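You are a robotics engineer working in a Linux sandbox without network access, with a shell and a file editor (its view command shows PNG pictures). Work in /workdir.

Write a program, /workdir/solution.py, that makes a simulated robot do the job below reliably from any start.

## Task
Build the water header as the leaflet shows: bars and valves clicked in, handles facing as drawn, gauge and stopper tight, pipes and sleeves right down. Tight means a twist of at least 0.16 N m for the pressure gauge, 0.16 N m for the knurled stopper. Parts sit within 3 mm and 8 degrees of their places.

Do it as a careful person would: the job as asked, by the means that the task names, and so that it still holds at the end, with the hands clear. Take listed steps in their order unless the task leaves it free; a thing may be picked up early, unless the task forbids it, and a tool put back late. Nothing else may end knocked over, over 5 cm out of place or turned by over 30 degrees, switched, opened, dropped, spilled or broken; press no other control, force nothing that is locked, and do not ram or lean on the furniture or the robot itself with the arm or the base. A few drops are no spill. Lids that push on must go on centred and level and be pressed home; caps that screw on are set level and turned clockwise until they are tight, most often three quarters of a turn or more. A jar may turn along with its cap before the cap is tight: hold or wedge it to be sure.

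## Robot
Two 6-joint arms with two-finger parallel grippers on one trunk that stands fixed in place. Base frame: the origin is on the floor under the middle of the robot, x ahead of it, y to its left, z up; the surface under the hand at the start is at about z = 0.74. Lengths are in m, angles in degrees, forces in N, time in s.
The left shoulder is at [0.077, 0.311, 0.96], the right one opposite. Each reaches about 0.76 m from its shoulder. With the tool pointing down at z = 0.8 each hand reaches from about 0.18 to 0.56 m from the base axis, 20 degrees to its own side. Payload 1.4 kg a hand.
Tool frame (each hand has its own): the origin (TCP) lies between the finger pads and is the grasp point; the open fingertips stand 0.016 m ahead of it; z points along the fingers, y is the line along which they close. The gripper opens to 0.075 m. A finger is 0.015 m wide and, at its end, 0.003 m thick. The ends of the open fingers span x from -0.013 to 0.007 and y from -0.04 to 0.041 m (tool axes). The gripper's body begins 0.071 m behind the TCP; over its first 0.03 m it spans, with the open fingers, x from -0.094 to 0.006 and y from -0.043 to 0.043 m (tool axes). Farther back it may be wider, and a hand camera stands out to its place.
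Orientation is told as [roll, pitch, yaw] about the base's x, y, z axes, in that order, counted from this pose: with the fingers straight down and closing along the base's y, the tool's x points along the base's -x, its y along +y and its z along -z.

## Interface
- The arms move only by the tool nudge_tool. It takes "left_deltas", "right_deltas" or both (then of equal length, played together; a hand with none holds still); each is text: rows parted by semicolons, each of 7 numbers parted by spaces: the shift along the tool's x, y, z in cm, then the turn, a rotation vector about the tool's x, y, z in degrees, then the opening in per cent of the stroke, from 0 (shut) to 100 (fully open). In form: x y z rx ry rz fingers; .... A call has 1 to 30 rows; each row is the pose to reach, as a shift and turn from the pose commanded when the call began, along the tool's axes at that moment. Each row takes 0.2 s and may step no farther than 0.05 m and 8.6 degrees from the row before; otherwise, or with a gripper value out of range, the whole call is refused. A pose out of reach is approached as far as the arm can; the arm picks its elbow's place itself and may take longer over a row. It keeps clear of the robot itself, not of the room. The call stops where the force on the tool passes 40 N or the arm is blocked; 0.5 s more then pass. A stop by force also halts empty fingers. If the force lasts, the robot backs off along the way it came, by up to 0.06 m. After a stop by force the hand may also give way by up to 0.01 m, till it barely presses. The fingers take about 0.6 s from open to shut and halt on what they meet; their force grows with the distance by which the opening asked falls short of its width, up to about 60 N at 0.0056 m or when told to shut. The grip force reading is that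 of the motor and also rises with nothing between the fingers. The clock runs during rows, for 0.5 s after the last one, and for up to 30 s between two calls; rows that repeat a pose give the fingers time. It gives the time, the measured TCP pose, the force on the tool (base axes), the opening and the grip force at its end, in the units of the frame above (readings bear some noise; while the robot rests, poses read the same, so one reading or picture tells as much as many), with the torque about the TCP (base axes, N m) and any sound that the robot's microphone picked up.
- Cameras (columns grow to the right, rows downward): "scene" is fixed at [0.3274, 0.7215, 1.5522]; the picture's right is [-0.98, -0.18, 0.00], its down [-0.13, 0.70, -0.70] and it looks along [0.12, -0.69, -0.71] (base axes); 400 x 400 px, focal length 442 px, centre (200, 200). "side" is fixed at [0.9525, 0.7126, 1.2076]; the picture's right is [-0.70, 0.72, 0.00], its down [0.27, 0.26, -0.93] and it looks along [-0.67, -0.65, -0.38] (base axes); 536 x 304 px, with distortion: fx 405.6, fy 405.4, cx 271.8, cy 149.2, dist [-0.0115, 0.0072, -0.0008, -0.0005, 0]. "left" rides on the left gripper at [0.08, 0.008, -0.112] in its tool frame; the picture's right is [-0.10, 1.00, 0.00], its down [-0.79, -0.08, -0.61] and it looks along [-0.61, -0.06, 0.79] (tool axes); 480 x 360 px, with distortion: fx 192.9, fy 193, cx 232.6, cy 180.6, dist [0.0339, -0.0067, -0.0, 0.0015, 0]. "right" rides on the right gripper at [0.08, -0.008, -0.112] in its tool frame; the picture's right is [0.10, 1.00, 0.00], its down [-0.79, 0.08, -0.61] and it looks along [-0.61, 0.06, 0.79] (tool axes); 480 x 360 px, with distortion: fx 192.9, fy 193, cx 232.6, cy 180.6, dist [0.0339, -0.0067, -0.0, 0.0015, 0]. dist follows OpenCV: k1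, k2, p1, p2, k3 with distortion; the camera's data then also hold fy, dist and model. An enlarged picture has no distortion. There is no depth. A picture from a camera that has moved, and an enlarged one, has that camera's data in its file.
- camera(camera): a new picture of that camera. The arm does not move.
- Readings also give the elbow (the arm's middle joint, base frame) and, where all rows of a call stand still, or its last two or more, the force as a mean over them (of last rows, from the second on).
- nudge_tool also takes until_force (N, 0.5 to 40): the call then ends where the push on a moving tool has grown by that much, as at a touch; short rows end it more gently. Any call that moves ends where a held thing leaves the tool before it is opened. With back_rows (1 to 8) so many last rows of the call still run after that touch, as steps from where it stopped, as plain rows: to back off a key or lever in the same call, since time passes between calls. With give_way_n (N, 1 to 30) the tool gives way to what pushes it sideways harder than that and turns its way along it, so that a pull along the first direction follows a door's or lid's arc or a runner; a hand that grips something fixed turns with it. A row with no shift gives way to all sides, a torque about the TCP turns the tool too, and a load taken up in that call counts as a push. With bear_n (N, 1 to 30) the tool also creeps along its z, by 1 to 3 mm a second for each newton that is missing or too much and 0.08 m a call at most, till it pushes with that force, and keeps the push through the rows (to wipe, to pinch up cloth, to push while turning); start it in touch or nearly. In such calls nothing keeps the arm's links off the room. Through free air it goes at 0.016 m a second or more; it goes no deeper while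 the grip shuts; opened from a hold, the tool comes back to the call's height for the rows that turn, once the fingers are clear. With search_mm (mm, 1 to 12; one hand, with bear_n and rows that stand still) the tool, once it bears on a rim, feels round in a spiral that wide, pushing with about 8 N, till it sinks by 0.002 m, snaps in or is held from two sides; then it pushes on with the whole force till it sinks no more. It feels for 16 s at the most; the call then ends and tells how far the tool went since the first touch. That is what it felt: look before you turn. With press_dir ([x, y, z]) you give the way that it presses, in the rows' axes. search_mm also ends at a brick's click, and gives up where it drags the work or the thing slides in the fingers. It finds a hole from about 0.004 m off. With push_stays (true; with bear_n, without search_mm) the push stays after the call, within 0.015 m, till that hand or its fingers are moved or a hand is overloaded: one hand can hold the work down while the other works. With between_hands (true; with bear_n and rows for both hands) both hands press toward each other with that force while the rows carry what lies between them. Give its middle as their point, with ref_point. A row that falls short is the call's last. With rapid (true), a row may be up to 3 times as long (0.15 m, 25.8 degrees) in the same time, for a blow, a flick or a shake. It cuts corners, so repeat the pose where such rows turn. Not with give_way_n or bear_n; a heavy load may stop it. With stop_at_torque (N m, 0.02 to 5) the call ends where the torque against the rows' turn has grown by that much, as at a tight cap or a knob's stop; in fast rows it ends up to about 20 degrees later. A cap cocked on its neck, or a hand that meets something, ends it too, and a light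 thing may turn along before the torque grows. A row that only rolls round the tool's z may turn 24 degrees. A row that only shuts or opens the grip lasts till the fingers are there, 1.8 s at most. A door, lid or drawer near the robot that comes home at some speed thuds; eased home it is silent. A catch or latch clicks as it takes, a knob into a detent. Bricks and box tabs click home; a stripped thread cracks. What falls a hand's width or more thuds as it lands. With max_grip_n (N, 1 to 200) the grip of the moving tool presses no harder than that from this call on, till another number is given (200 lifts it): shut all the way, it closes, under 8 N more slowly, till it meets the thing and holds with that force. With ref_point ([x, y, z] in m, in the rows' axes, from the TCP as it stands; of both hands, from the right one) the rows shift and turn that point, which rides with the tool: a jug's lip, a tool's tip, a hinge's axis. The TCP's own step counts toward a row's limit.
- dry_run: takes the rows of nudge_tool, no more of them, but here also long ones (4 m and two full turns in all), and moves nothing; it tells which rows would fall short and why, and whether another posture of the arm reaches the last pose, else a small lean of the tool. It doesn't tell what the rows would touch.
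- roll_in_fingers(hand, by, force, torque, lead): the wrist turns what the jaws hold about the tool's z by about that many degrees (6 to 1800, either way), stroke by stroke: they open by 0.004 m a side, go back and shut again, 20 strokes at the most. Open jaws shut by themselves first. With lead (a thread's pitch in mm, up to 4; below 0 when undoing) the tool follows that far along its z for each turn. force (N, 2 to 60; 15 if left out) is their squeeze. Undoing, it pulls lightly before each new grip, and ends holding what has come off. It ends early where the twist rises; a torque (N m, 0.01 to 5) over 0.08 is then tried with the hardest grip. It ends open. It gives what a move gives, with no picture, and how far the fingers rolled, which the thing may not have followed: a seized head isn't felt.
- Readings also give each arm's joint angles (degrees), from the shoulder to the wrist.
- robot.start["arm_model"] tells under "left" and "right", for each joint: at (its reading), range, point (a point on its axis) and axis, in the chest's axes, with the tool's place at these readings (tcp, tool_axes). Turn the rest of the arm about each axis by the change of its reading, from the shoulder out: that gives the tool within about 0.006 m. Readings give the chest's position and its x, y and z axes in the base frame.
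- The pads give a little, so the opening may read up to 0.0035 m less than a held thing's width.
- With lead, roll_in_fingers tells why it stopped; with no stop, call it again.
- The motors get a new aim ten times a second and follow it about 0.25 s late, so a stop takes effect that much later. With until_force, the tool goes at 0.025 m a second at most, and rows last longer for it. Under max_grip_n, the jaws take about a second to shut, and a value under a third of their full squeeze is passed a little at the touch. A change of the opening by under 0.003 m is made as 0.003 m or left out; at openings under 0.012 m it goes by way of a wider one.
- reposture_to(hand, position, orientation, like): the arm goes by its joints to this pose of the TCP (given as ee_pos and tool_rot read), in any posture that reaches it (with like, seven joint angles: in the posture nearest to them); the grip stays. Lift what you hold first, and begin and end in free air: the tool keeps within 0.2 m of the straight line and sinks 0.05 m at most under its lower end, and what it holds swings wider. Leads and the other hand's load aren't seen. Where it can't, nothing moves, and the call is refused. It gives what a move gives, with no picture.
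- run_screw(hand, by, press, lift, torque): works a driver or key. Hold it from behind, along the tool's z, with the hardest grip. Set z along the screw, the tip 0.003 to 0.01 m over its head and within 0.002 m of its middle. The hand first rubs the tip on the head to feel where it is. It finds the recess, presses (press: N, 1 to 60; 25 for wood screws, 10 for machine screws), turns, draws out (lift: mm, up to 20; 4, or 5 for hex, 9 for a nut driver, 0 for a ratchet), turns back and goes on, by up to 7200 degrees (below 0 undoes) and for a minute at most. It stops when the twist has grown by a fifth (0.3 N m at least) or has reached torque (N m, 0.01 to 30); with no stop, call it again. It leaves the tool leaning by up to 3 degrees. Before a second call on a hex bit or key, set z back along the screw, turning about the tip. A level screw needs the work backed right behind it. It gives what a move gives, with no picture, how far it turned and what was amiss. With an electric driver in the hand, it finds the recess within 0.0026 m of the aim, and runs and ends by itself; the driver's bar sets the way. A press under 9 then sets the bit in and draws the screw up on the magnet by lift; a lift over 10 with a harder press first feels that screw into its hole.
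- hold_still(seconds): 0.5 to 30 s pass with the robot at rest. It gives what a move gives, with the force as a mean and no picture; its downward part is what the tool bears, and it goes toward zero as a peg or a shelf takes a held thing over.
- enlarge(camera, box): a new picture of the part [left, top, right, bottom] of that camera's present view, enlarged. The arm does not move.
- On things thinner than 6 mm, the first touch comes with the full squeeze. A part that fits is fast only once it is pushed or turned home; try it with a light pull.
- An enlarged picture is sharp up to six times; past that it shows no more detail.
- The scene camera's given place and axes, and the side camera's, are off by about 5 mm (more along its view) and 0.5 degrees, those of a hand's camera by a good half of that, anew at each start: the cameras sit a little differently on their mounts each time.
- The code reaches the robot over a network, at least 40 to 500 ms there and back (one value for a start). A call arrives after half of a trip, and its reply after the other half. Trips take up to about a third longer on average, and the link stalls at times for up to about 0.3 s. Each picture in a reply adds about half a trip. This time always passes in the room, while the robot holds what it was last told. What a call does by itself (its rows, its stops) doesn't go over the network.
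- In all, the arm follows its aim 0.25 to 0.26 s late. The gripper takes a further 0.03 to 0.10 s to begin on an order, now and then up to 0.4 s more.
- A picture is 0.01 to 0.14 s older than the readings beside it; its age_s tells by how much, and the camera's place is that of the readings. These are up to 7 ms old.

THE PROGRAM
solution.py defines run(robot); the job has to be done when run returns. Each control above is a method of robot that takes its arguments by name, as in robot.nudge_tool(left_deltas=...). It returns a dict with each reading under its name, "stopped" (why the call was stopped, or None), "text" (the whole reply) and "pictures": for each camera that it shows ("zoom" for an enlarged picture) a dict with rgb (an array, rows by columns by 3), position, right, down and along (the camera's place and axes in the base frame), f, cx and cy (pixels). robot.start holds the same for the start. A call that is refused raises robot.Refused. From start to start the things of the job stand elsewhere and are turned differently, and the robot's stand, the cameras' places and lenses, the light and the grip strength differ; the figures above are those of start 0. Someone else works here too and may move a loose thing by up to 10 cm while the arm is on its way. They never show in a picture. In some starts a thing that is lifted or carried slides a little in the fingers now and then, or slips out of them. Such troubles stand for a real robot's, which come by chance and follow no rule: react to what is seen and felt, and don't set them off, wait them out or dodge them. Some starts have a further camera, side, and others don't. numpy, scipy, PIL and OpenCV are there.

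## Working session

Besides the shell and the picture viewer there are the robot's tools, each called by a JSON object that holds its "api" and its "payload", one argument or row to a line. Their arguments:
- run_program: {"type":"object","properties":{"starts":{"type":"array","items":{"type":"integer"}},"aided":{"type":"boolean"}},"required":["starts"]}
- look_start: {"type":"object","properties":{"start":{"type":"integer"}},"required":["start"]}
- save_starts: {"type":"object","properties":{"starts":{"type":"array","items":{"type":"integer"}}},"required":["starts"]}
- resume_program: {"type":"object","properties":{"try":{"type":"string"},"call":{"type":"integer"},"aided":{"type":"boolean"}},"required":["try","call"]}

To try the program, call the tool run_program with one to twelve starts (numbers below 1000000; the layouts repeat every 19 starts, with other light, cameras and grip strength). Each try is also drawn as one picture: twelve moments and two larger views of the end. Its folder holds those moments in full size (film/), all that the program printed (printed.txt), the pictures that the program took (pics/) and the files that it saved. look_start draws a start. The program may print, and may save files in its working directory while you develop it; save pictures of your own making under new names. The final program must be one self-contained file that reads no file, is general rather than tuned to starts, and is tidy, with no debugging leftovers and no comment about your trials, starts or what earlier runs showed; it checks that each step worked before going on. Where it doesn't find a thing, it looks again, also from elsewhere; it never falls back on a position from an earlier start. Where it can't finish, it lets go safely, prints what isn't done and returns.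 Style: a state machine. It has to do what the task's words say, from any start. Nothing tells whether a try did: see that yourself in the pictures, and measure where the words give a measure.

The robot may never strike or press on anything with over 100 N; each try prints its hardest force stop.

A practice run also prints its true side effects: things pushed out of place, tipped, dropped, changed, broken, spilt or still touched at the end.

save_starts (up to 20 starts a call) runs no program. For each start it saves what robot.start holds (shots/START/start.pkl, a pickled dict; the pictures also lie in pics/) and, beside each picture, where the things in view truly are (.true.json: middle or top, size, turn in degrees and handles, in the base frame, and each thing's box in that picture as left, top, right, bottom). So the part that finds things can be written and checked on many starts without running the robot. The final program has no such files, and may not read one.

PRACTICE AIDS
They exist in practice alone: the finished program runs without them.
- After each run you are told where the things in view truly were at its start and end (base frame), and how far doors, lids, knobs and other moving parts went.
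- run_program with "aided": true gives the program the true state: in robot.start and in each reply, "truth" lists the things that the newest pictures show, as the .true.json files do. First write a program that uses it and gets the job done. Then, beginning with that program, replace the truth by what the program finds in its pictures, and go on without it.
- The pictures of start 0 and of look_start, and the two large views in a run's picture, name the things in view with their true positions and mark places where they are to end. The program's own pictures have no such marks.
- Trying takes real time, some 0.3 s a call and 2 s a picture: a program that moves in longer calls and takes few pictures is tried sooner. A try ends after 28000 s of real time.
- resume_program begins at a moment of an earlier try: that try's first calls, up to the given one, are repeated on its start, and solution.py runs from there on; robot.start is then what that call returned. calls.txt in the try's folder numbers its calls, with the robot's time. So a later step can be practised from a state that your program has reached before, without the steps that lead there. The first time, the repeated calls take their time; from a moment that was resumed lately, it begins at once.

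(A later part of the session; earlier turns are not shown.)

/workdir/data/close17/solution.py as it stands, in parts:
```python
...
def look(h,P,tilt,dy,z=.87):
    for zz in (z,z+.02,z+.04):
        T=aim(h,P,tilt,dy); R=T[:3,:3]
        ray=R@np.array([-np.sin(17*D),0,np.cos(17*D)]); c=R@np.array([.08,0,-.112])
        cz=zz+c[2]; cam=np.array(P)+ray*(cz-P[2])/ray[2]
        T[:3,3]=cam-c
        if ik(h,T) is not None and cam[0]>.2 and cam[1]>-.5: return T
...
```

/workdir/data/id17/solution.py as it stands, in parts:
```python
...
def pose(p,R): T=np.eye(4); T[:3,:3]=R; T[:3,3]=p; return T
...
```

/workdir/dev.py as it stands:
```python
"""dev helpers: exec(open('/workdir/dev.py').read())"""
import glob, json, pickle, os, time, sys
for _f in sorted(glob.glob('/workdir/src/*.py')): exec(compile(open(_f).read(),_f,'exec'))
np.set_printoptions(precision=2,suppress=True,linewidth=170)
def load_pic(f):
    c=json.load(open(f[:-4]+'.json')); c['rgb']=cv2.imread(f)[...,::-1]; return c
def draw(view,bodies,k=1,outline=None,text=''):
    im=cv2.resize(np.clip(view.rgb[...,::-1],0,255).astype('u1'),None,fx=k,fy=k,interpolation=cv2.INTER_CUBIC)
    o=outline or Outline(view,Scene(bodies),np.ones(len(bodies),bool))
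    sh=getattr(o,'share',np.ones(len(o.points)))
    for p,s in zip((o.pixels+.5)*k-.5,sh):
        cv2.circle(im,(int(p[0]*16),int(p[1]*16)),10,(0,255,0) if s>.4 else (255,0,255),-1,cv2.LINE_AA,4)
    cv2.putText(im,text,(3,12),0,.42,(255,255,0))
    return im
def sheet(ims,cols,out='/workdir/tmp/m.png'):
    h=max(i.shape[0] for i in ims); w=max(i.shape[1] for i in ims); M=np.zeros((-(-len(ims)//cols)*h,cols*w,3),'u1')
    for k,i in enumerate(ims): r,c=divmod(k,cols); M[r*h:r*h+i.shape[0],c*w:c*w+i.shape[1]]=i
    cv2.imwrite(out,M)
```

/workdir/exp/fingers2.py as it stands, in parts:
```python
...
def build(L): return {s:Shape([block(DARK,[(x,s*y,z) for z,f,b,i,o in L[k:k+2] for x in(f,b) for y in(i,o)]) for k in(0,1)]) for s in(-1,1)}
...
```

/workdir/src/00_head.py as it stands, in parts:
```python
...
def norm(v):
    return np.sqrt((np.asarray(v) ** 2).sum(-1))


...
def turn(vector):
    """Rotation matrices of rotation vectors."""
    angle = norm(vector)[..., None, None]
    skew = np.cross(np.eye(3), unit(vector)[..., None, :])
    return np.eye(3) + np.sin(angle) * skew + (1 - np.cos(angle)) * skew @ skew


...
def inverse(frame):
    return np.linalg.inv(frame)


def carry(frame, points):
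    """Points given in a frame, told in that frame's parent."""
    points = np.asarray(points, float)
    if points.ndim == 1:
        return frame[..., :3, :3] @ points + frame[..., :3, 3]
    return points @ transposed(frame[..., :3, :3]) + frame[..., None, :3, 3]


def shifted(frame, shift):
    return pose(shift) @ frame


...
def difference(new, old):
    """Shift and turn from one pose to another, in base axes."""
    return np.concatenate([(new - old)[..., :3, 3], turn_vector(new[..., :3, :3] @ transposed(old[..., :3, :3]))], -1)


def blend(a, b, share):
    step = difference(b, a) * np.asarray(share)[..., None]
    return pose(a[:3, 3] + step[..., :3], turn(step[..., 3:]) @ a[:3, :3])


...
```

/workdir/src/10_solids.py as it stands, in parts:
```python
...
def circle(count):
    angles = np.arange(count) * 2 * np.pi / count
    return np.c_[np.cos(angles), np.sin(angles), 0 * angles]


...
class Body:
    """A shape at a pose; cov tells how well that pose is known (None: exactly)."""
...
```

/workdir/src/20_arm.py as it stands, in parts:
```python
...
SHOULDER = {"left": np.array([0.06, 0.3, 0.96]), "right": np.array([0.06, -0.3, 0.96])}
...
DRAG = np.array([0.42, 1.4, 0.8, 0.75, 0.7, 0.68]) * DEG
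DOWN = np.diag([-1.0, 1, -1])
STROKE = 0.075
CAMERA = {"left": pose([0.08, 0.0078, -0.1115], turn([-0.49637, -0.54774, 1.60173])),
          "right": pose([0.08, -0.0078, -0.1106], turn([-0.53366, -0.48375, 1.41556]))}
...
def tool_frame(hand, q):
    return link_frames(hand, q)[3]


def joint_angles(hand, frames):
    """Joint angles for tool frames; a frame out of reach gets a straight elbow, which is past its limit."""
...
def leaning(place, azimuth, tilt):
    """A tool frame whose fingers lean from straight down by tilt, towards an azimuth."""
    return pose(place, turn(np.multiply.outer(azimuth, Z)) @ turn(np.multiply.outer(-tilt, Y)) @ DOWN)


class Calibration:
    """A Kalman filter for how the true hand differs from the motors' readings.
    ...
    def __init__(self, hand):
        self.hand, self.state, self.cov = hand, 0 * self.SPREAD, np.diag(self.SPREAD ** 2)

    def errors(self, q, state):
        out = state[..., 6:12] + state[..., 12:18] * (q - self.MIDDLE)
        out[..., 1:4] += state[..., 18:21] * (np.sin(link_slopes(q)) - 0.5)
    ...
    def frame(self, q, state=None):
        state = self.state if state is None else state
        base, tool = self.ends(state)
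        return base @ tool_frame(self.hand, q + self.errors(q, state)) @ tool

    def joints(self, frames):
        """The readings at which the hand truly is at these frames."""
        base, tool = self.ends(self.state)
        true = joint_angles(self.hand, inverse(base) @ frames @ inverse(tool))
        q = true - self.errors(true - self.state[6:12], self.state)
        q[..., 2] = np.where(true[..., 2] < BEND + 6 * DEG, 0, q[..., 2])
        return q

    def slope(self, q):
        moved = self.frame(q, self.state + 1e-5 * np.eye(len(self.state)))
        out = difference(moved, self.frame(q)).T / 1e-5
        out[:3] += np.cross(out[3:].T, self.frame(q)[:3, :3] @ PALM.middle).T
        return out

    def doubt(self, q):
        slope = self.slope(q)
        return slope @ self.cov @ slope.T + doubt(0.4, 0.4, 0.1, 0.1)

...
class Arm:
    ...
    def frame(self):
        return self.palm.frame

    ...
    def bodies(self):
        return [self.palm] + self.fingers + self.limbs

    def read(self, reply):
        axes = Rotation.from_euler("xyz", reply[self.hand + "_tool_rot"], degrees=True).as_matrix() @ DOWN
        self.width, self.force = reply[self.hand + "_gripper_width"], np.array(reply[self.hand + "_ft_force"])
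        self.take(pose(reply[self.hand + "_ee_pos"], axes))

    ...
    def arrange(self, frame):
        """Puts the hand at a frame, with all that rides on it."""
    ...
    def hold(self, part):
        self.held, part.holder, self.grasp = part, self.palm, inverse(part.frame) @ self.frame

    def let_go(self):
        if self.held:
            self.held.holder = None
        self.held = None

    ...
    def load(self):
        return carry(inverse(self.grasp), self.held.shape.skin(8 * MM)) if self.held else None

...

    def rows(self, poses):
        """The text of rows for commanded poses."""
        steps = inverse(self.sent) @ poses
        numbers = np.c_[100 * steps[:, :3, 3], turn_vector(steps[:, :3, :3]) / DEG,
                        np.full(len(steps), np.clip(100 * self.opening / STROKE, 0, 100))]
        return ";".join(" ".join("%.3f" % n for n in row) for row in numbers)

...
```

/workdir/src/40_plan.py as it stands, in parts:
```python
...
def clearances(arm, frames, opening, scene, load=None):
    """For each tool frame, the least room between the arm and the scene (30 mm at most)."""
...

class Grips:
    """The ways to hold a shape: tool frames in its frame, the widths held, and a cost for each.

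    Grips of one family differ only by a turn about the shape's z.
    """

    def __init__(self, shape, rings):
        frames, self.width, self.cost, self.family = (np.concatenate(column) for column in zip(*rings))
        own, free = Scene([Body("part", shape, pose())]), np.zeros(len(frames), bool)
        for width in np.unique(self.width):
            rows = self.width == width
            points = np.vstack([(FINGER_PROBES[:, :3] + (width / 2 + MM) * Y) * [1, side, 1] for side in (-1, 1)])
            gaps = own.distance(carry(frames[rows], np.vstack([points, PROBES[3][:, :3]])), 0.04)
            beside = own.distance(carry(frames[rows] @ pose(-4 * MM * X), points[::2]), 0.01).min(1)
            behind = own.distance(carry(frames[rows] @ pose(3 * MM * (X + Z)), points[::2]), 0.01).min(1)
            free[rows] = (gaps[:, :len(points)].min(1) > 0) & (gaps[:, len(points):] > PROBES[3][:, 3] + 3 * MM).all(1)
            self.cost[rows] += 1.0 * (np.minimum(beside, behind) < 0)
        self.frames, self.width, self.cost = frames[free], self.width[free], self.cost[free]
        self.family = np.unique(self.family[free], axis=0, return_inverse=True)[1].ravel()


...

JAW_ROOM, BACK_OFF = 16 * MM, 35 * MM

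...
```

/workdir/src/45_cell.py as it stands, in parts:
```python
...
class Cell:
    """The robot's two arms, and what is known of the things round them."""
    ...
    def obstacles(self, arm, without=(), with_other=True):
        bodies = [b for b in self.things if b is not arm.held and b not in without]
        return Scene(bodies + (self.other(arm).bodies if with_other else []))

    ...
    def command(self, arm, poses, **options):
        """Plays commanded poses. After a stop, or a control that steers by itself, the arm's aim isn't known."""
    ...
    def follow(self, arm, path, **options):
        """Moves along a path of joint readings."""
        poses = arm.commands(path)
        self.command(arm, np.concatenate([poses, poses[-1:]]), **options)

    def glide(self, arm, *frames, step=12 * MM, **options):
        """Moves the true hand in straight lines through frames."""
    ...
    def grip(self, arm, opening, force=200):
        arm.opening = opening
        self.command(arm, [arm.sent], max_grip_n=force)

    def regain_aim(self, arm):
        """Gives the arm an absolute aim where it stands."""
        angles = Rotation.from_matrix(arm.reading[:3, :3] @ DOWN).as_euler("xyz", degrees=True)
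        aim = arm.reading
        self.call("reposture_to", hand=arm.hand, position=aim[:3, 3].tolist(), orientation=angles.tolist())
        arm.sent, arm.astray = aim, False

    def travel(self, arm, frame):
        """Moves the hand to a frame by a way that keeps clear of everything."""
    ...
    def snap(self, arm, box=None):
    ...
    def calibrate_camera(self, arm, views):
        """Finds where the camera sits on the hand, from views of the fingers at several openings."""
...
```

View /workdir/tmp/m.png

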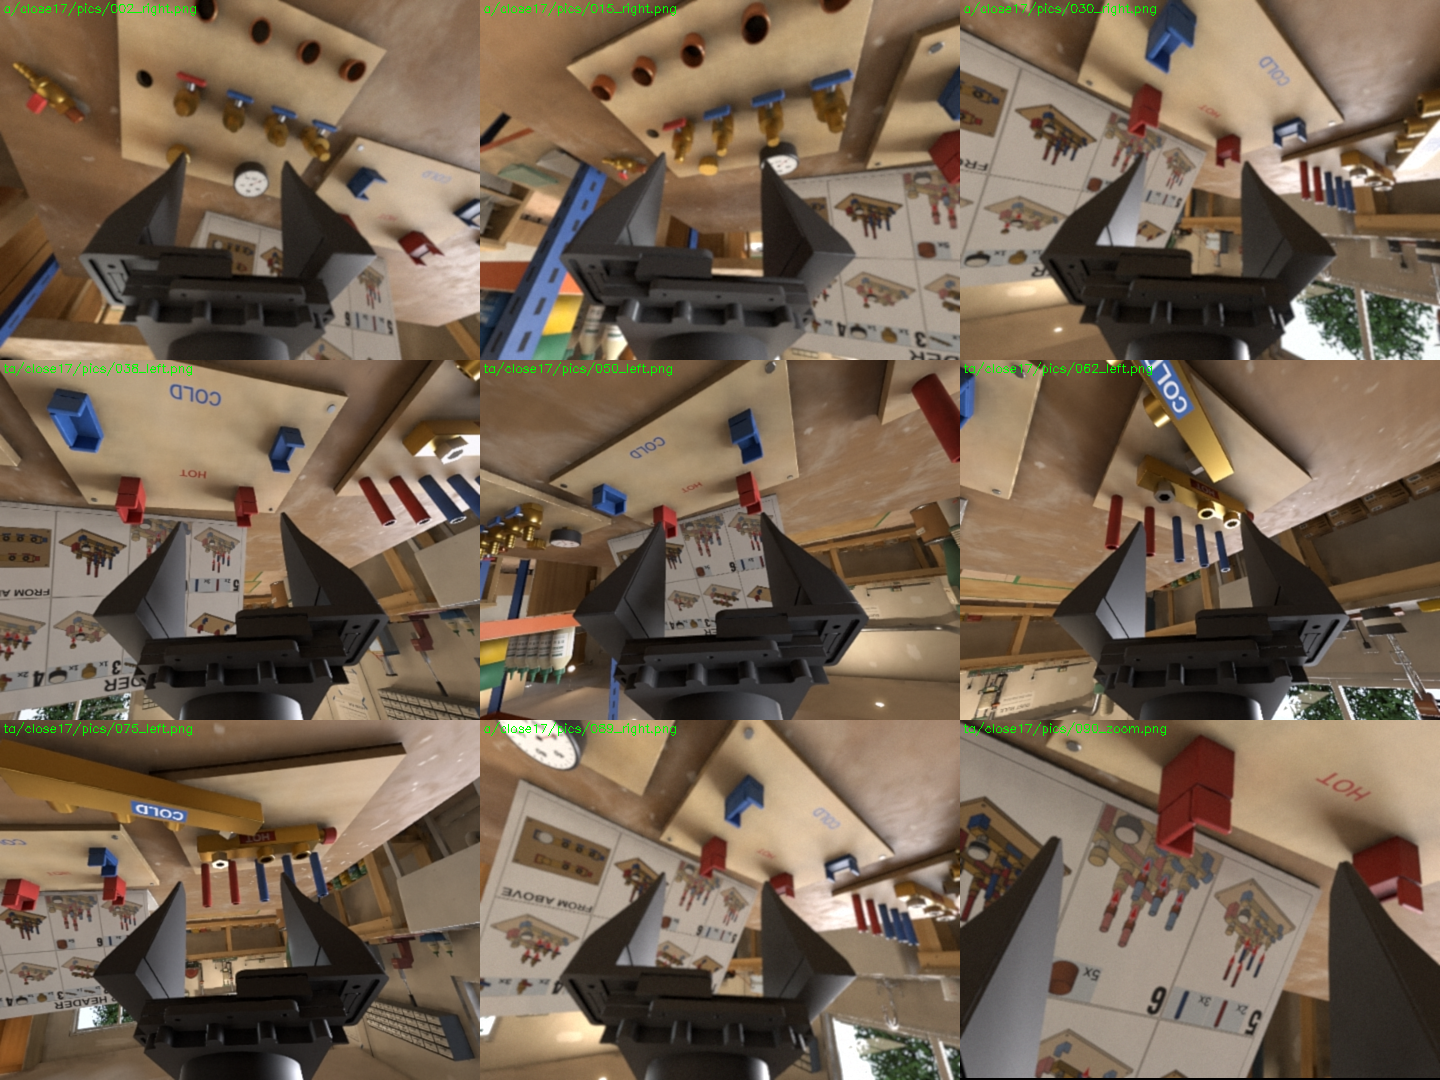

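```bash
cd /workdir; cat exp/ident_fit.py; cat exp/ident.py | head -50; python - <<'E'
import pickle,numpy as np
for d in('id17','id36'):
    r=pickle.load(open('data/%s/rec.pkl'%d,'rb')); print(len(r),type(r[0]),[type(x) for x in r[0]] if not isinstance(r[0],dict) else r[0].keys())
E
```

```text
exec(open('/workdir/exp/measure0.py').read().split("if __name__")[0])
ns={}; exec(open('/workdir/exp/base0.py').read(),ns)
for s in (17,36):
    B=scene17(); log=pickle.load(open(f'/workdir/data/id{s}/log.pkl','rb')); fs=[f for f in sorted(glob.glob(f'/workdir/data/id{s}/pics/*.png')) if '/000_' not in f]
    rec=[]; ims=[]; views=[]; k=0; cmds=[]
    for e in log:
        if e[0]=='move': cmds.append(e[1]); continue
        f=fs[k]; k+=1
        if e[2] is not None: continue
        h=e[1]; T=ns['pose'](e[4][h+'_ee_pos'],ns['rpy'](e[4][h+'_tool_rot'])); q=ns['ik'](h,T)
        if q is None: continue
        v=View(load_pic(f)); H=hand(v,h); v.mount=H[0]; v.H=H; H[0].cov=doubt(6,6,3,3)
        covs=[b.cov for b in B]
        for b in B: b.cov=None
        F=Fit([v],B+H,B).run(4,2)
        for b,c in zip(B,covs): b.cov=c
        o=F.outlines[0]; sup=(o.share*o.length).sum()/o.length.sum()
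        rec.append(dict(h=h,q=q,T=T,true=H[0].frame,cov=F.posterior,sup=sup,f=f,qc=ns['ik'](h,cmds[-1][h]),qp=ns['ik'](h,cmds[-2][h]),cam=inverse(T)@View(load_pic(f)).frame,frame=v.frame))
    print(s,np.array([r['sup'] for r in rec]))
    pickle.dump(rec,open(f'/workdir/data/id{s}/rec.pkl','wb'))
    for h in HANDS: print(h,np.mean([r['cam'] for r in rec if r['h']==h],0).round(5).tolist())
HANDPTS=np.array([[0,0,.016],[.0,.045,.0],[0,-.045,0],[.095,0,-.123],[-.094,.045,-.055],[-.094,-.045,-.055],[-.044,0,-.19]])
def safe(T):
    P=HANDPTS@T[:3,:3].T+T[:3,3]
    return P[:,2].min()>.865 and P[:,0].max()<.63 and P[:,0].min()>.2 and P[:,1].min()>-.5
def run(robot):
    a=A(robot); rng=np.random.default_rng(int(abs(robot.start['left_ee_pos'][2])*1e4))
    np.set_printoptions(precision=2,suppress=True,linewidth=170)
    out=open('notes.txt','w')
    park={'left':aim('left',[.25,.55,1.05],10),'right':aim('right',[.27,-.42,1.05],10)}
    a.go(**park)
    for h,sg in(('left',1),('right',-1)):
        n=0
        while n<40:
            P=np.array([rng.uniform(.3,.6),rng.uniform(-.1,.5) if h=='left' else rng.uniform(-.4,.2),rng.uniform(.88,1.0)])
            T=aim(h,P,rng.uniform(-15,65),rng.uniform(-80,80),rng.uniform(-90,90)*rng.integers(2)); q=ik(h,T)
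            if q is None or not safe(T): continue
            cam=(T@[.08,0,-.112,1])[:3]; ray=T[:3,:3]@[-np.sin(15*D),0,np.cos(15*D)]
            if ray[2]>-.45: continue
            hit=cam+ray*(.76-cam[2])/ray[2]
            if not(.4<hit[0]<.6 and -.3<hit[1]<.45): continue
            q0=ik(h,a.cmd[h])
            if abs(q-q0).max()>95*D or not all(safe(fk(h,q0+(q-q0)*s)) for s in np.linspace(.1,1,12)): continue
            a.go(**{h:T}); a.pic(h); n+=1
            if n%4==0:
                T2=fk(h,q+rng.choice([-1,1],6)*np.array([1.5,3,3,3,2.5,3])*D)
                if safe(T2) and ik(h,T2) is not None: a.go(**{h:T2}); a.go(**{h:T}); a.pic(h)
        T=a.cmd[h].copy(); T[2,3]+=.05
        a.go(**{h:T}); a.go(**{h:aim(h,[.4,sg*.25,1.02],20)})
        for g in(100,50,20):
            a.play({h:[a.cmd[h]]},g); a.pic(h,[130,100,340,258])
        a.go(100,**{h:park[h]})
    a.save()
    h='right'
    for P,tilt in(([.51,.05,.89],38),([.42,-.2,.89],5),([.58,.1,.9],52)):
        T=aim(h,P,tilt,-10); qt=ik(h,T); U=T.copy(); U[2,3]+=.02; dq=ik(h,U)-qt
        need=np.array([1.5,4.5,3.5,3.5,2,2.2])*D; run_up=np.where(dq>=0,1,-1)*np.maximum(abs(dq),need)
        print('dq',dq/D,'runup mm',(fk(h,qt+run_up)[:3,3]-T[:3,3])*1e3,file=out)
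        a.go(**{h:U}); bias=np.zeros(6)
        for it in range(5):
            a.play({h:[fk(h,qt+bias+run_up*s) for s in(.5,1,1,.7,.4,.2,.05,0,0)]})
            qm=ik(h,a.meas(h)); print(it,'mm',(a.meas(h)[:3,3]-T[:3,3])*1e3,'deg',(qm-qt)/D,'bias',bias/D,file=out)
            bias+=qt-qm
    T=aim(h,[.45,-.1,.95],20); t0=a.last['time_s']
    e=Rot.from_matrix(T[:3,:3]@R0).as_euler('xyz',degrees=True)
    for k in range(2):
        a.last=robot.reposture_to(hand=h,position=list(T[:3,3]),orientation=list(e)); a.cmd[h]=T
        print('reposture',a.last['time_s']-t0,(a.meas(h)[:3,3]-T[:3,3])*1e3,(ik(h,a.meas(h))-ik(h,T))/D,a.last['text'][:200],file=out); t0=a.last['time_s']
    for s in(1,-1,1,-1):
        a.go(**{h:fk(h,ik(h,T)+s*5*D)}); a.go(**{h:T}); print(s,(ik(h,a.meas(h))-ik(h,T))/D,file=out)
    out.close()
95 <class 'dict'> dict_keys(['h', 'q', 'T', 'true', 'cov', 'sup', 'f', 'qc', 'qp', 'cam', 'frame'])
98 <class 'dict'> dict_keys(['h', 'q', 'T', 'true', 'cov', 'sup', 'f', 'qc', 'qp', 'cam', 'frame'])
```

```bash
cd /workdir; cat > /tmp/a.py <<'E'
exec(open('/workdir/dev.py').read().replace("sorted(glob.glob('/workdir/src/*.py'))","sorted(glob.glob('/workdir/src/[0-3]*.py'))"))
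for d in('id17','id36'):
    R=pickle.load(open('data/%s/rec.pkl'%d,'rb'))
    for h in HANDS:
        e=np.array([difference(r['true'],r['T']) for r in R if r['h']==h and r['sup']>.6])
        print(d,h,len(e),'mean',e[:,:3].mean(0)/MM,e[:,3:].mean(0)/DEG,'std',e[:,:3].std(0)/MM,e[:,3:].std(0)/DEG)
c=Calibration('left'); q=joint_angles('left',leaning([.45,.2,.9],0,.4)); print(np.sqrt(np.diag(c.doubt(q)))/np.r_[[MM]*3,[DEG]*3])
E
python /tmp/a.py
```

```text
id17 left 48 mean [-0.15  1.26 -2.73] [ 2.46  0.73 -1.33] std [2.02 3.34 2.13] [0.88 0.94 0.41]
id17 right 47 mean [ 0.39 -3.81 -2.4 ] [-0.71  0.93  0.63] std [1.74 2.27 1.72] [0.6  0.27 0.21]
id36 left 48 mean [ 4.61  0.43 -3.98] [ 2.15  0.62 -1.51] std [2.43 4.82 1.77] [0.69 0.72 0.43]
id36 right 50 mean [-4.79 -3.47  0.05] [-0.91  0.74  0.57] std [1.88 3.37 2.08] [0.47 0.32 0.24]
[11.7  16.04 16.95  2.22  3.43  2.88]
```

```bash
cd /workdir; python - <<'E'
import re
p='src/20_arm.py'; s=open(p).read()
s=s.replace('''        self.hand, self.state, self.cov = hand, 0 * self.SPREAD, np.diag(self.SPREAD ** 2)
''','''        self.hand, self.state, self.cov = hand, 0 * self.SPREAD, np.diag(self.SPREAD ** 2)
        tips = self.slope(self.MIDDLE + [0, 0, 0, 40 * DEG, 0, 0], np.zeros(3))[:3]
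        self.cov -= self.cov @ tips.T @ np.linalg.solve(tips @ self.cov @ tips.T + (7 * MM) ** 2 * np.eye(3), tips @ self.cov)
''')
s=s.replace('''    def slope(self, q):
        moved = self.frame(q, self.state + 1e-5 * np.eye(len(self.state)))
        out = difference(moved, self.frame(q)).T / 1e-5
        out[:3] += np.cross(out[3:].T, self.frame(q)[:3, :3] @ PALM.middle).T
''','''    def slope(self, q, point=PALM.middle):
        """How the hand's turn and a point on it change with the state."""
        moved = self.frame(q, self.state + 1e-5 * np.eye(len(self.state)))
        out = difference(moved, self.frame(q)).T / 1e-5
        out[:3] += np.cross(out[3:].T, self.frame(q)[:3, :3] @ point).T
''')
open(p,'w').write(s)
p='src/40_plan.py'; s=open(p).read()
a=s.index('class Grips:'); b=s.index('JAW_ROOM, BACK_OFF')
s=s[:a]+s[b:]
open(p,'w').write(s)
E
cat > build.py <<'E'
"""build.py [extra.py ...] -> solution.py = src/*.py (+ debug + extras)"""
import sys, glob
parts=[open(f).read().rstrip('\n') for f in sorted(glob.glob('/workdir/src/*.py'))]
if len(sys.argv)>1:
    parts.append(open('/workdir/debug.py').read())
    parts+=[open(f).read() for f in sys.argv[1:] if f!='-']
s='\n\n\n'.join(parts)+'\n'
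compile(s,'solution.py','exec'); open('/workdir/solution.py','w').write(s); print(len(s.splitlines()),'lines')
E
cat > debug.py <<'E'
# ---- development only
import pickle, time, os, traceback
np.set_printoptions(precision=2,suppress=True,linewidth=200)
class DBG: calls=0; t0=time.time(); fits=0; simt=0; pics=True; truth=None; file=None
def log(*a):
    if DBG.file is None: DBG.file=open('log.txt','a')
    print('[%d %.0fs r%.0f]'%(DBG.calls,DBG.simt,time.time()-DBG.t0),*a,file=DBG.file,flush=True)
def fmt(d): return '%s mm %s deg'%((d[:3]/MM).round(1),(d[3:]/DEG).round(1))
def desc(T):
    z=T[:3,2]; return 'at %s az %.0f tilt %.0f'%((T[:3,3]/MM).round(1),np.arctan2(z[1],z[0])/DEG,np.arccos(np.clip(-z[2],-1,1))/DEG)
class Proxy:
    def __init__(s,r): s.r=r; s.start=r.start; s.Refused=r.Refused; DBG.truth=r.start.get('truth'); s.last=r.start
    def __getattr__(s,n):
        f=getattr(s.r,n)
        def g(**k):
            DBG.calls+=1
            r=f(**k); DBG.simt=r.get('time_s',DBG.simt)
            if 'truth' in r: DBG.truth=r['truth']
            if n not in('camera','enlarge'):
                s.last=r; h=k.get('hand') or ('left' if 'left_deltas' in k else 'right')
                extra=[l for l in r['text'].split('\n') if not l.startswith(('left_','right_','chest','time_s','truth'))]
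                o={a:b for a,b in k.items() if 'deltas' not in a and a not in('position','orientation','hand')}
                if o or r['stopped'] or len(extra)>1 or DBG.verbose: log('   call',n,h,o,'F',r[h+'_ft_force'],'w',r[h+'_gripper_width'],'|',' / '.join(extra)[:500])
            return r
        return g
DBG.verbose=False
def draw(view,outline,k=1,text=''):
    im=cv2.resize(np.clip(view.rgb[...,::-1],0,255).astype('u1'),None,fx=k,fy=k,interpolation=cv2.INTER_CUBIC)
    for p,s in zip((outline.pixels+.5)*k-.5,getattr(outline,'share',np.ones(len(outline.points)))):
        cv2.circle(im,(int(p[0]*16),int(p[1]*16)),10,(0,255,0) if s>.4 else (255,0,255),-1,cv2.LINE_AA,4)
    cv2.putText(im,text,(3,12),0,.42,(255,255,0)); return im
_fit=Cell.fit
def _dfit(self,arm,view,*a,**k):
    T=arm.frame; t=time.time(); f=_fit(self,arm,view,*a,**k)
    if DBG.pics:
        os.makedirs('fit',exist_ok=True); cv2.imwrite('fit/%04d.jpg'%DBG.calls,draw(view,f.outlines[0],1,str(DBG.calls)))
    o=f.outlines[0]
    log('   fit',arm.hand,'moved',fmt(difference(arm.frame,T)),'sup %.2f n %d %.1fs'%((o.share*o.length).sum()/(o.length.sum()+1e-9),len(o.points),time.time()-t),
        ('held %.2f'%arm.held.support) if arm.held else '')
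    return f
Cell.fit=_dfit
def _named():
    out={}
    for n,v in list(globals().items()):
        if isinstance(v,(Shape,type)) and not n.startswith('_'): out[n]=v
        elif isinstance(v,dict) and n.isupper(): out.update({(n,k):x for k,x in v.items() if isinstance(x,Shape) and not isinstance(k,Shape)})
        elif isinstance(v,list) and n.isupper(): out.update({(n,k):x for k,x in enumerate(v) if isinstance(x,Shape)})
    return out
def checkpoint(obj,name):
    ids={id(v):k for k,v in _named().items()}
    class P(pickle.Pickler):
        def persistent_id(s,o): return 'robot' if isinstance(o,Proxy) else ids.get(id(o))
    os.makedirs('ck',exist_ok=True)
    P(open('ck/%04d_%s.pkl'%(DBG.calls,name),'wb')).dump((obj,DBG.calls)); log('checkpoint',name)
def restore(f,robot=None):
    names=_named()
    class U(pickle.Unpickler):
        def persistent_load(s,k): return robot if k=='robot' else names[k]
    obj,DBG.calls=U(open(f,'rb')).load(); return obj
E
cat > exp/s17.py <<'E'
import json
def yawed(x,y,z,a): return pose([x,y,z],turn(Z*a*DEG))
def truth_frame(shape,c,yaw):
    R=turn(Z*(yaw+90)*DEG); return pose(np.array(c)-R@shape.middle,R)
def scene17():
    B=[Body('board',BOARD,yawed(.5504,.0845,.74,0))]
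    T=yawed(.4665,-.231,.74,-1.4); B.append(Body('tray',PARTS_TRAY,T,doubt(1,.01,.01,.5)))
    B.append(Body('ptray',PIPE_TRAY,yawed(.4678,.4263,.74,7.5),doubt(3,.01,.01,1)))
    for t in json.load(open('/workdir/shots/17/pics/000_scene.true.json'))['things']:
        n=t['name']; col=RED if('red' in n or 'hot' in n) else BLUE
        s=PIPES[col] if 'pipe' in n else SLEEVE if 'sleeve' in n else BARS[col] if 'bar' in n else VALVES[col]
        F=truth_frame(s,t['centre'],t['yaw'])
        if 'cold' in n: R=F[:3,:3]@turn(Y*-90*DEG); F=pose(np.array(t['centre'])-R@s.middle,R)
        B.append(Body(n,s,F,doubt(.5,.1,.1,.5)))
    B.append(Body('gauge',GAUGE,T@pose([.075,.05,.006]),doubt(2,1,1,1))); B.append(Body('stopper',STOPPER,T@pose([.075,-.05,.006]),doubt(2,1,1,1)))
    return B
def named(c,n): return [b for b in c.things if b.name==n]
def radial(h,p,tilt,d=0):
    return leaning(np.array(p,float),np.arctan2(p[1]-SHOULDER[h][1],p[0]-SHOULDER[h][0])+d*DEG,tilt*DEG)
def setup(robot):
    c=Cell(robot); c.things+=scene17()
    for arm in c.arms:
        s=1 if arm.hand=='left' else -1
        c.travel(arm,radial(arm.hand,[.42,s*.25,.97],15))
        V=[]
        for w in(.075,.035):
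            c.grip(arm,w); v=c.snap(arm,[130,100,340,258]); V.append((v,arm.width))
        log('camera',c.calibrate_camera(arm,V),fmt(difference(arm.camera,CAMERA[arm.hand])))
        c.grip(arm,.075); c.look(arm,None,3)
        for p,t,d in(([.52,s*.12+.03,.92],35,15),([.52,s*.3+.03,.92],30,-25)):
            c.travel(arm,radial(arm.hand,p,t,d)); c.look(arm)
        c.travel(arm,radial(arm.hand,[.3,s*.42,1.0],10))
    return c
E
cat > exp/e1.py <<'E'
def run(robot):
    robot=Proxy(robot); DBG.verbose=True
    c=setup(robot); checkpoint(c,'setup'); arm=c.arms[0]
    for P,tilt in(([.555,.085,.80],35),([.48,.1,.80],10)):
        c.travel(arm,radial('left',np.array(P)+[0,0,.05],tilt)); c.grip(arm,0)
        T=radial('left',P,tilt); c.glide(arm,T); c.look(arm)
        log('before',desc(arm.frame),arm.q/DEG)
        for dz in(-.02,-.025,-.03,-.035,-.04,-.045,-.05,-.06,-.07,-.08):
            q=arm.model.joints(shifted(T,dz*Z)); c.command(arm,[tool_frame('left',q)]*3)
            m=arm.frame; st=c.stopped
            v=c.snap(arm); arm.palm.cov=doubt(2,2,1,1); f=Fit([v],c.things+arm.bodies[:3],c.things[:1]).run(1); true=arm.frame; arm.arrange(m)
            log('dz',dz,'model',desc(m),'true-model',fmt(difference(true,m)),'cmd-meas',(q-arm.q)/DEG,'F',arm.force,robot.last['left_torque'])
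            if st: break
        c.regain_aim(arm); c.glide(arm,shifted(T,.06*Z))
E
python build.py exp/s17.py exp/e1.py
```

```text
1233 lines
```

{"api": "run_program", "payload": {
  "starts": [17],
  "aided": true
}}

```text
start 17: the program ran to its end; ended at 81 s after 78 calls; force stops 0; side effects: none; picture: runs/012_start17/film.png
truly, at the start (base frame, m): blue pipe stub middle [0.524, 0.539, 0.796], turned -82.0 degrees; copper sleeve middle [0.389, -0.329, 0.764], turned -91.0 degrees; blue pipe stub middle [0.53, 0.49, 0.796], turned -82.0 degrees; copper sleeve middle [0.391, -0.279, 0.764], turned -91.0 degrees; blue pipe stub middle [0.537, 0.44, 0.796], turned -82.0 degrees; copper sleeve middle [0.392, -0.229, 0.764], turned -91.0 degrees; red pipe stub middle [0.543, 0.391, 0.796], turned -82.0 degrees; copper sleeve middle [0.393, -0.179, 0.764], turned -91.0 degrees; red pipe stub middle [0.55, 0.341, 0.796], turned -82.0 degrees; copper sleeve middle [0.394, -0.129, 0.764], turned -91.0 degrees; cold water bar middle [0.389, 0.289, 0.77], turned 75.0 degrees; blue handled valve middle [0.463, -0.131, 0.778], turned -91.0 degrees; blue handled valve middle [0.462, -0.181, 0.778], turned -91.0 degrees; blue handled valve middle [0.461, -0.231, 0.778], turned -91.0 degrees; hot water bar middle [0.462, 0.431, 0.777], turned -82.0 degrees; red handled valve middle [0.459, -0.281, 0.778], turned -91.0 degrees
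truly, at the end (base frame, m): blue pipe stub middle [0.524, 0.539, 0.796], turned -82.0 degrees; copper sleeve middle [0.389, -0.329, 0.764], turned -91.0 degrees; blue pipe stub middle [0.53, 0.49, 0.796], turned -82.0 degrees; copper sleeve middle [0.391, -0.279, 0.764], turned -91.0 degrees; blue pipe stub middle [0.537, 0.44, 0.796], turned -82.0 degrees; copper sleeve middle [0.392, -0.229, 0.764], turned -91.0 degrees; red pipe stub middle [0.543, 0.391, 0.796], turned -82.0 degrees; copper sleeve middle [0.393, -0.179, 0.764], turned -91.0 degrees; red pipe stub middle [0.55, 0.341, 0.796], turned -82.0 degrees; copper sleeve middle [0.394, -0.129, 0.764], turned -91.0 degrees; cold water bar middle [0.389, 0.289, 0.77], turned 75.0 degrees; blue handled valve middle [0.463, -0.131, 0.778], turned -91.0 degrees; blue handled valve middle [0.462, -0.181, 0.778], turned -91.0 degrees; blue handled valve middle [0.461, -0.231, 0.778], turned -91.0 degrees; hot water bar middle [0.462, 0.431, 0.777], turned -82.0 degrees; red handled valve middle [0.459, -0.281, 0.778], turned -91.0 degrees
```

```bash
cd /workdir; cut -c1-260 runs/012_start17/log.txt | grep -v "call nudge_tool .* {} F" ; head -5 runs/012_start17/calls.txt | cut -c1-200; tail -2 runs/012_start17/calls.txt | cut -c1-200
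```

```text
[1 1s r1]    call reposture_to left {} F [-0.5, 0.3, 0.1] w 0.075 | 
[3 5s r5]    call nudge_tool left {'max_grip_n': 200} F [-5.5, 1.2, -2.2] w 0.075 | left joints allow a turn about the tool's z of: [120.0, -120.0]
[5 6s r7]    call nudge_tool left {'max_grip_n': 200} F [-3.9, 2.1, -1.7] w 0.035 | left joints allow a turn about the tool's z of: [120.0, -120.0]
[6 6s r8] camera 0.9366639672835455 [0.6 1.4 1.1] mm [-0.  -0.3  0.2] deg
[7 7s r9]    call nudge_tool left {'max_grip_n': 200} F [-6.6, 1.3, -2.7] w 0.075 | left joints allow a turn about the tool's z of: [120.0, -120.0]
[8 7s r10]    fit left moved [-2.1  1.1 -0.3] mm [ 2.7  1.3 -1.2] deg sup 0.84 n 1374 0.3s 
[10 10s r13]    fit left moved [ 0.6  3.3 -0.9] mm [ 0.   0.3 -0.4] deg sup 0.89 n 443 0.1s 
[12 12s r16]    fit left moved [ 0.2 -2.4 -1. ] mm [0.2 0.1 0.1] deg sup 0.87 n 677 0.1s 
[14 17s r20]    call reposture_to right {} F [-0.3, 0.1, 0.7] w 0.075 | 
[16 20s r23]    call nudge_tool right {'max_grip_n': 200} F [-6.0, -1.0, -2.4] w 0.075 | right joints allow a turn about the tool's z of: [120.0, -120.0]
[18 21s r25]    call nudge_tool right {'max_grip_n': 200} F [-5.0, -1.7, -2.0] w 0.035 | right joints allow a turn about the tool's z of: [120.0, -120.0]
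[19 21s r26] camera 0.8781641417057667 [-0.2 -1.6  0.5] mm [ 0.1 -0.1  0.1] deg
[20 23s r27]    call nudge_tool right {'max_grip_n': 200} F [1.0, -1.0, -0.7] w 0.075 | right joints allow a turn about the tool's z of: [120.0, -120.0]
[21 23s r28]    fit right moved [-2.2 -3.3  1.6] mm [-0.2  1.6  0.6] deg sup 0.79 n 1024 0.2s 
[23 26s r32]    fit right moved [-1.2 -2.3  0. ] mm [-0.4 -0.1 -0.1] deg sup 0.67 n 950 0.1s 
[25 30s r35]    fit right moved [ 1.   4.1 -2.3] mm [ 0.4 -0.1  0.5] deg sup 0.89 n 250 0.0s 
[26 33s r38] checkpoint setup
[28 38s r44]    call nudge_tool left {'max_grip_n': 200} F [-7.0, 3.0, 0.5] w 0.0 | left joints allow a turn about the tool's z of: [120.0, -120.0]
[30 40s r46]    fit left moved [ 0.1  1.7 -0.4] mm [ 0.2 -0.1  0.2] deg sup 0.82 n 623 0.1s 
[30 40s r46] before at [555.5  87.  799.9] az -23 tilt 35 [-22.88  46.58  85.05  11.92   2.07  -1.4 ]
[32 41s r48] dz -0.02 model at [561.1  83.9 795.4] az -23 tilt 36 true-model [ 0.8 -0.5  0. ] mm [-0. -0. -0.] deg cmd-meas [-0.08  1.16  1.19 -0.98  0.21 -0.01] F [ 1.1 -0.5  2.8] [0.03, 0.09, -0.03]
[34 42s r50] dz -0.025 model at [560.7  84.3 791.1] az -23 tilt 36 true-model [ 0.5 -0.2 -0.1] mm [ 0.1 -0.  -0. ] deg cmd-meas [-0.13  1.49  0.66 -0.7   0.17 -0.02] F [ 0.7 -0.2  2.3] [0.02, 0.07, -0.02]
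[36 44s r53] dz -0.03 model at [560.9  84.  785.6] az -23 tilt 36 true-model [ 0.1 -0.3  0.1] mm [ 0.1 -0.1  0. ] deg cmd-meas [-0.07  1.48  0.68 -0.75  0.19 -0.01] F [ 1.1 -0.3  2.7] [-0.01, 0.08, -0.03]
[38 45s r54] dz -0.035 model at [561.   83.8 781.5] az -23 tilt 36 true-model [ 0.7 -0.4 -0.2] mm [ 0.1 -0.1  0. ] deg cmd-meas [-0.08  1.49  0.77 -0.78  0.18 -0.01] F [-0.1  0.2  2.8] [0.03, 0.06, 0.02]
[40 47s r56] dz -0.04 model at [560.3  83.7 775.9] az -23 tilt 36 true-model [ 0.8 -0.1  0.1] mm [-0.  -0.  -0.1] deg cmd-meas [-0.07  1.53  0.67 -0.83  0.16 -0.02] F [1.5 0.8 3.6] [0.06, 0.1, 0.0]
[42 48s r58] dz -0.045 model at [560.8  83.4 771.5] az -23 tilt 36 true-model [ 0.6  0.  -0. ] mm [ 0.  -0.1  0. ] deg cmd-meas [-0.08  1.59  0.68 -0.85  0.18 -0.02] F [0.1 0.8 1.5] [0.05, 0.09, -0.05]
[44 50s r60] dz -0.05 model at [560.9  83.5 768.5] az -23 tilt 36 true-model [ 0.7 -0.2 -0. ] mm [ 0.1 -0.1  0. ] deg cmd-meas [-0.07  1.86  0.68 -1.09  0.19 -0.02] F [-1.1  0.7  5.1] [0.01, 0.13, -0.04]
[46 51s r62] dz -0.06 model at [561.2  83.3 767.7] az -23 tilt 36 true-model [ 0.3 -0.3 -0. ] mm [-0.  0. -0.] deg cmd-meas [-0.04  3.09  0.8  -2.47  0.18  0.01] F [-4.   2.   8.4] [0.07, 0.12, -0.04]
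[48 53s r64] dz -0.07 model at [560.9  83.2 766.7] az -23 tilt 36 true-model [0.4 0.  0.1] mm [-0. -0. -0.] deg cmd-meas [-0.05  4.46  0.59 -3.61  0.17 -0.  ] F [-8.3  3.1 12.4] [0.11, 0.17, 0.0]
[50 54s r66] dz -0.08 model at [561.2  83.5 766.3] az -23 tilt 36 true-model [ 0.6 -0.4 -0.3] mm [ 0.  0. -0.] deg cmd-meas [-0.06  5.7   0.67 -4.94  0.19  0.01] F [-11.2   4.9  19.1] [0.15, 0.2, 0.01]
[51 55s r67]    call reposture_to left {} F [-4.0, 1.2, 4.5] w 0.0 | 
[54 61s r73]    call nudge_tool left {'max_grip_n': 200} F [-8.3, 5.4, -0.8] w 0.0 | left joints allow a turn about the tool's z of: [120.0, -120.0]
[56 63s r76]    fit left moved [1.  0.3 0. ] mm [-0.  -0.  -0.1] deg sup 0.82 n 787 0.1s 
[56 63s r76] before at [482.5 100.6 800.1] az -26 tilt 10 [-24.92  50.8   71.75  45.77   2.19  -1.3 ]
[58 64s r78] dz -0.02 model at [485.6  98.5 794.8] az -26 tilt 11 true-model [ 0.7 -0.1 -0.3] mm [-0.  -0.1 -0. ] deg cmd-meas [-0.16  1.2   1.3  -1.14 -0.05 -0.31] F [-0.4 -0.2  2.9] [0.0, 0.05, 0.0]
[60 66s r80] dz -0.025 model at [486.2  97.9 789.2] az -26 tilt 11 true-model [ 0.5 -0.3  0.1] mm [-0.  -0.1 -0. ] deg cmd-meas [-0.09  1.03  1.56 -1.28 -0.06 -0.26] F [0.5 0.1 1.8] [0.05, 0.05, 0.0]
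[62 67s r82] dz -0.03 model at [486.3  97.8 784.5] az -26 tilt 11 true-model [ 0.6 -0.   0.3] mm [ 0. -0. -0.] deg cmd-meas [-0.12  1.14  1.47 -1.22 -0.06 -0.28] F [0.3 0.4 2.8] [0.02, 0.06, -0.03]
[64 68s r84] dz -0.035 model at [486.1  98.1 779.4] az -26 tilt 11 true-model [ 0.5 -0.5  0.2] mm [-0.  -0.1 -0.1] deg cmd-meas [-0.09  1.28  1.16 -1.01 -0.06 -0.26] F [ 0.2 -0.3  2.5] [0.02, 0.09, 0.04]
[66 70s r86] dz -0.04 model at [485.6  98.  774.1] az -26 tilt 11 true-model [ 0.6 -0.2 -0. ] mm [ 0. -0. -0.] deg cmd-meas [-0.09  1.29  1.03 -0.96 -0.07 -0.25] F [ 0.3 -0.4  3.2] [0.02, 0.09, 0.0]
[68 71s r88] dz -0.045 model at [485.9  98.3 770.2] az -26 tilt 11 true-model [ 0.3 -0.4  0. ] mm [ 0. -0. -0.] deg cmd-meas [-0.09  1.54  0.85 -0.94 -0.04 -0.24] F [-0.1  0.   2.2] [0.06, 0.04, -0.02]
[70 73s r89] dz -0.05 model at [485.6  98.4 768.8] az -26 tilt 11 true-model [ 0.7 -0.1 -0.1] mm [ 0. -0.  0.] deg cmd-meas [-0.14  2.    0.82 -1.35 -0.05 -0.25] F [ 0.  -0.5  5.3] [0.05, 0.1, -0.02]
[72 74s r91] dz -0.06 model at [485.9  98.2 768. ] az -26 tilt 11 true-model [ 0.3 -0.1 -0.1] mm [-0. -0. -0.] deg cmd-meas [-0.13  3.09  1.04 -2.66 -0.06 -0.25] F [-1.1  0.4  9.8] [0.08, 0.14, -0.01]
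[74 76s r93] dz -0.07 model at [485.6  98.2 767.1] az -26 tilt 11 true-model [ 0.4 -0.   0.1] mm [ 0. -0. -0.] deg cmd-meas [-0.12  4.24  1.18 -3.98 -0.04 -0.25] F [-4.2  1.9 13.9] [0.11, 0.15, 0.0]
[76 77s r95] dz -0.08 model at [485.7  98.5 766.4] az -26 tilt 11 true-model [ 0.4 -0.3 -0.1] mm [-0.  -0.1 -0. ] deg cmd-meas [-0.13  5.37  1.27 -5.23 -0.04 -0.24] F [-7.9  4.2 17.1] [0.1, 0.03, 0.0]
[77 78s r96]    call reposture_to left {} F [-0.6, 0.3, 3.0] w 0.0 | 
1 0.8 s reposture_to
2 3.9 s nudge_tool
3 4.7 s nudge_tool
4 4.9 s enlarge
5 6.0 s nudge_tool
77 78.2 s reposture_to
78 80.7 s nudge_tool
```

```bash
cd /workdir
python - <<'E'
p='/workdir/src/20_arm.py'; s=open(p).read()
s=s.replace('''DOWN = np.diag''','''STIFFNESS = np.array([80.0, 80, 80, 10, 10, 10])
DOWN = np.diag''',1)
s=s.replace('''    def rows(self, poses):''','''    def levers(self, point):
        """How far a point that rides on the hand moves for each joint's turn."""
        local = carry(inverse(self.frame), point)
        return (carry(self.model.frame(self.q + 1e-5 * np.eye(6)), local) - carry(self.model.frame(self.q), local)) / 1e-5

    def strain(self, force, point):
        """How far the soft joints' aims must lie beyond them for the hand to push with a force at a point."""
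        return self.levers(point) @ force / STIFFNESS

    def rows(self, poses):''',1)
open(p,'w').write(s)
E
cat > exp/sk.py <<'E'
def gripat(centre,az,tilt,depth,axes=np.eye(3)):
    return pose(np.array(centre)*MM,axes)@leaning(np.zeros(3),az*DEG,tilt*DEG)@pose(np.array([4-depth/4,0,-depth])*MM)
def around(b,r=.02): return b.middle+np.vstack([np.eye(3),-np.eye(3)])*r
def approach(c,arm,target,back,tol=(2,2),tries=3):
    bias=np.zeros(6)
    for i in range(tries):
        path=arm.model.joints(blend(arm.frame,target,np.array([.25,.5,.7,.85,.95,1])))
        c.follow(arm,path+bias*np.array([.3,.6,1,1,1,1])[:,None]); e=difference(arm.frame,target)
        log('approach',fmt(e),'dq',(arm.q-path[-1])/DEG)
        if norm(e[:2])<tol[0]*MM and abs(e[2])<tol[1]*MM: break
        if i<tries-1: bias+=.8*(path[-1]-arm.q); c.glide(arm,back)
def pick(c,arm,part,G,width,force=200,lift=.04,room=.018):
    c.grip(arm,width+room)
    c.travel(arm,part.frame@G@pose(-.035*Z))
    part.cov=part.cov+doubt(1,.5,.5,1)
    c.look(arm,around(part,min(part.shape.size,.05)))
    T=part.frame@G; approach(c,arm,T,T@pose(-.03*Z))
    c.grip(arm,0,force); c.command(arm,[arm.sent]*2); log('gripped',arm.width,fmt(difference(arm.frame,T)))
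    arm.hold(part); part.cov=doubt(1.5,1.5,2,2)
    c.glide(arm,shifted(arm.frame,lift*Z)); c.look(arm,around(part,min(part.shape.size,.05)))
    log('grasp vs plan',fmt(difference(arm.grasp,G)),'F',arm.force)
def err(arm,goal): return fmt(difference(arm.held.frame,goal))
def push(c,arm,point,forces,goal=None):
    for F in forces:
        q=arm.q+arm.strain(-F*Z,point); T=tool_frame(arm.hand,q)
        c.command(arm,list(blend(arm.sent,T,np.array([.35,.7,1,1,1]))))
        log('push',F,'F',arm.force,desc(arm.frame),err(arm,goal) if goal is not None else '',c.stopped)
        if c.stopped or 'click' in c.text: break
def relax(c,arm): c.command(arm,list(blend(arm.sent,arm.reading,np.array([.35,.7,1,1]))))
E
cat > exp/e2.py <<'E'
def run(robot):
    robot=Proxy(robot); DBG.verbose=True
    c=restore('/workdir/runs/012_start17/ck/0026_setup.pkl',robot); arm=c.arms[0]; board=named(c,'board')[0]
    bar=named(c,'hot water bar')[0]; goal=board.frame@pose(np.array([BAR_ROW[RED],0,BAR_SEAT[RED]+13.5])*MM)
    G=gripat((0,10,25),-8,37,9)
    log(arm.model.joints(bar.frame@G)/DEG,arm.model.joints(goal@G)/DEG,clearances(arm,np.array([bar.frame@G,goal@G]),.04,c.obstacles(arm,[bar])))
    pick(c,arm,bar,G,.023,lift=.05); checkpoint(c,'held')
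    c.travel(arm,shifted(goal,.04*Z)@arm.grasp); bar.cov=doubt(1,1,1,1); c.look(arm); c.look(arm); log('above',err(arm,goal)); checkpoint(c,'above')
    for k in range(3):
        c.glide(arm,shifted(goal,.045*Z)@arm.grasp)
        c.glide(arm,shifted(goal,.012*Z)@arm.grasp,step=.005); log('down',err(arm,goal),arm.force)
        if difference(bar.frame,goal)[2]<.016: break
    c.look(arm); log('seen',err(arm,goal))
    push(c,arm,bar.middle,[4,8,12,16,20,25,30],goal); relax(c,arm); c.look(arm); log('seen',err(arm,goal))
    c.grip(arm,.04); arm.let_go(); c.glide(arm,arm.frame@pose(-.05*Z)); bar.cov=doubt(1,2,1,1); c.look(arm); log('end',fmt(difference(bar.frame,goal))); checkpoint(c,'end')
E
python build.py exp/s17.py exp/sk.py exp/e2.py
```

```text
1276 lines
```

{"api": "resume_program", "payload": {
  "try": "012_start17",
  "call": 26,
  "aided": true
}}

```text
start 17: the program ran to its end; ended at 77 s after 32 calls; force stops 0; side effects: none; picture: runs/013_start17/film.png
truly, at the start (base frame, m): blue pipe stub middle [0.524, 0.539, 0.796], turned -82.0 degrees; copper sleeve middle [0.389, -0.329, 0.764], turned -91.0 degrees; blue pipe stub middle [0.53, 0.49, 0.796], turned -82.0 degrees; copper sleeve middle [0.391, -0.279, 0.764], turned -91.0 degrees; blue pipe stub middle [0.537, 0.44, 0.796], turned -82.0 degrees; copper sleeve middle [0.392, -0.229, 0.764], turned -91.0 degrees; red pipe stub middle [0.543, 0.391, 0.796], turned -82.0 degrees; copper sleeve middle [0.393, -0.179, 0.764], turned -91.0 degrees; red pipe stub middle [0.55, 0.341, 0.796], turned -82.0 degrees; copper sleeve middle [0.394, -0.129, 0.764], turned -91.0 degrees; cold water bar middle [0.389, 0.289, 0.77], turned 75.0 degrees; blue handled valve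 middle [0.463, -0.131, 0.778], turned -91.0 degrees; blue handled valve middle [0.462, -0.181, 0.778], turned -91.0 degrees; blue handled valve middle [0.461, -0.231, 0.778], turned -91.0 degrees; hot water bar middle [0.462, 0.431, 0.777], turned -82.0 degrees; red handled valve middle [0.459, -0.281, 0.778], turned -91.0 degrees
truly, at the end (base frame, m): blue pipe stub middle [0.524, 0.539, 0.796], turned -82.0 degrees; copper sleeve middle [0.389, -0.329, 0.764], turned -91.0 degrees; blue pipe stub middle [0.53, 0.49, 0.796], turned -82.0 degrees; copper sleeve middle [0.391, -0.279, 0.764], turned -91.0 degrees; blue pipe stub middle [0.537, 0.44, 0.796], turned -82.0 degrees; copper sleeve middle [0.392, -0.229, 0.764], turned -91.0 degrees; red pipe stub middle [0.543, 0.391, 0.796], turned -82.0 degrees; copper sleeve middle [0.393, -0.179, 0.764], turned -91.0 degrees; red pipe stub middle [0.55, 0.341, 0.796], turned -82.0 degrees; copper sleeve middle [0.394, -0.129, 0.764], turned -91.0 degrees; cold water bar middle [0.389, 0.289, 0.77], turned 77.0 degrees; blue handled valve middle [0.463, -0.131, 0.778], turned -91.0 degrees; blue handled valve middle [0.462, -0.181, 0.778], turned -91.0 degrees; blue handled valve middle [0.461, -0.231, 0.778], turned -91.0 degrees; hot water bar middle [0.607, 0.099, 0.81], turned -90.0 degrees; red handled valve middle [0.459, -0.281, 0.778], turned -91.0 degrees
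```

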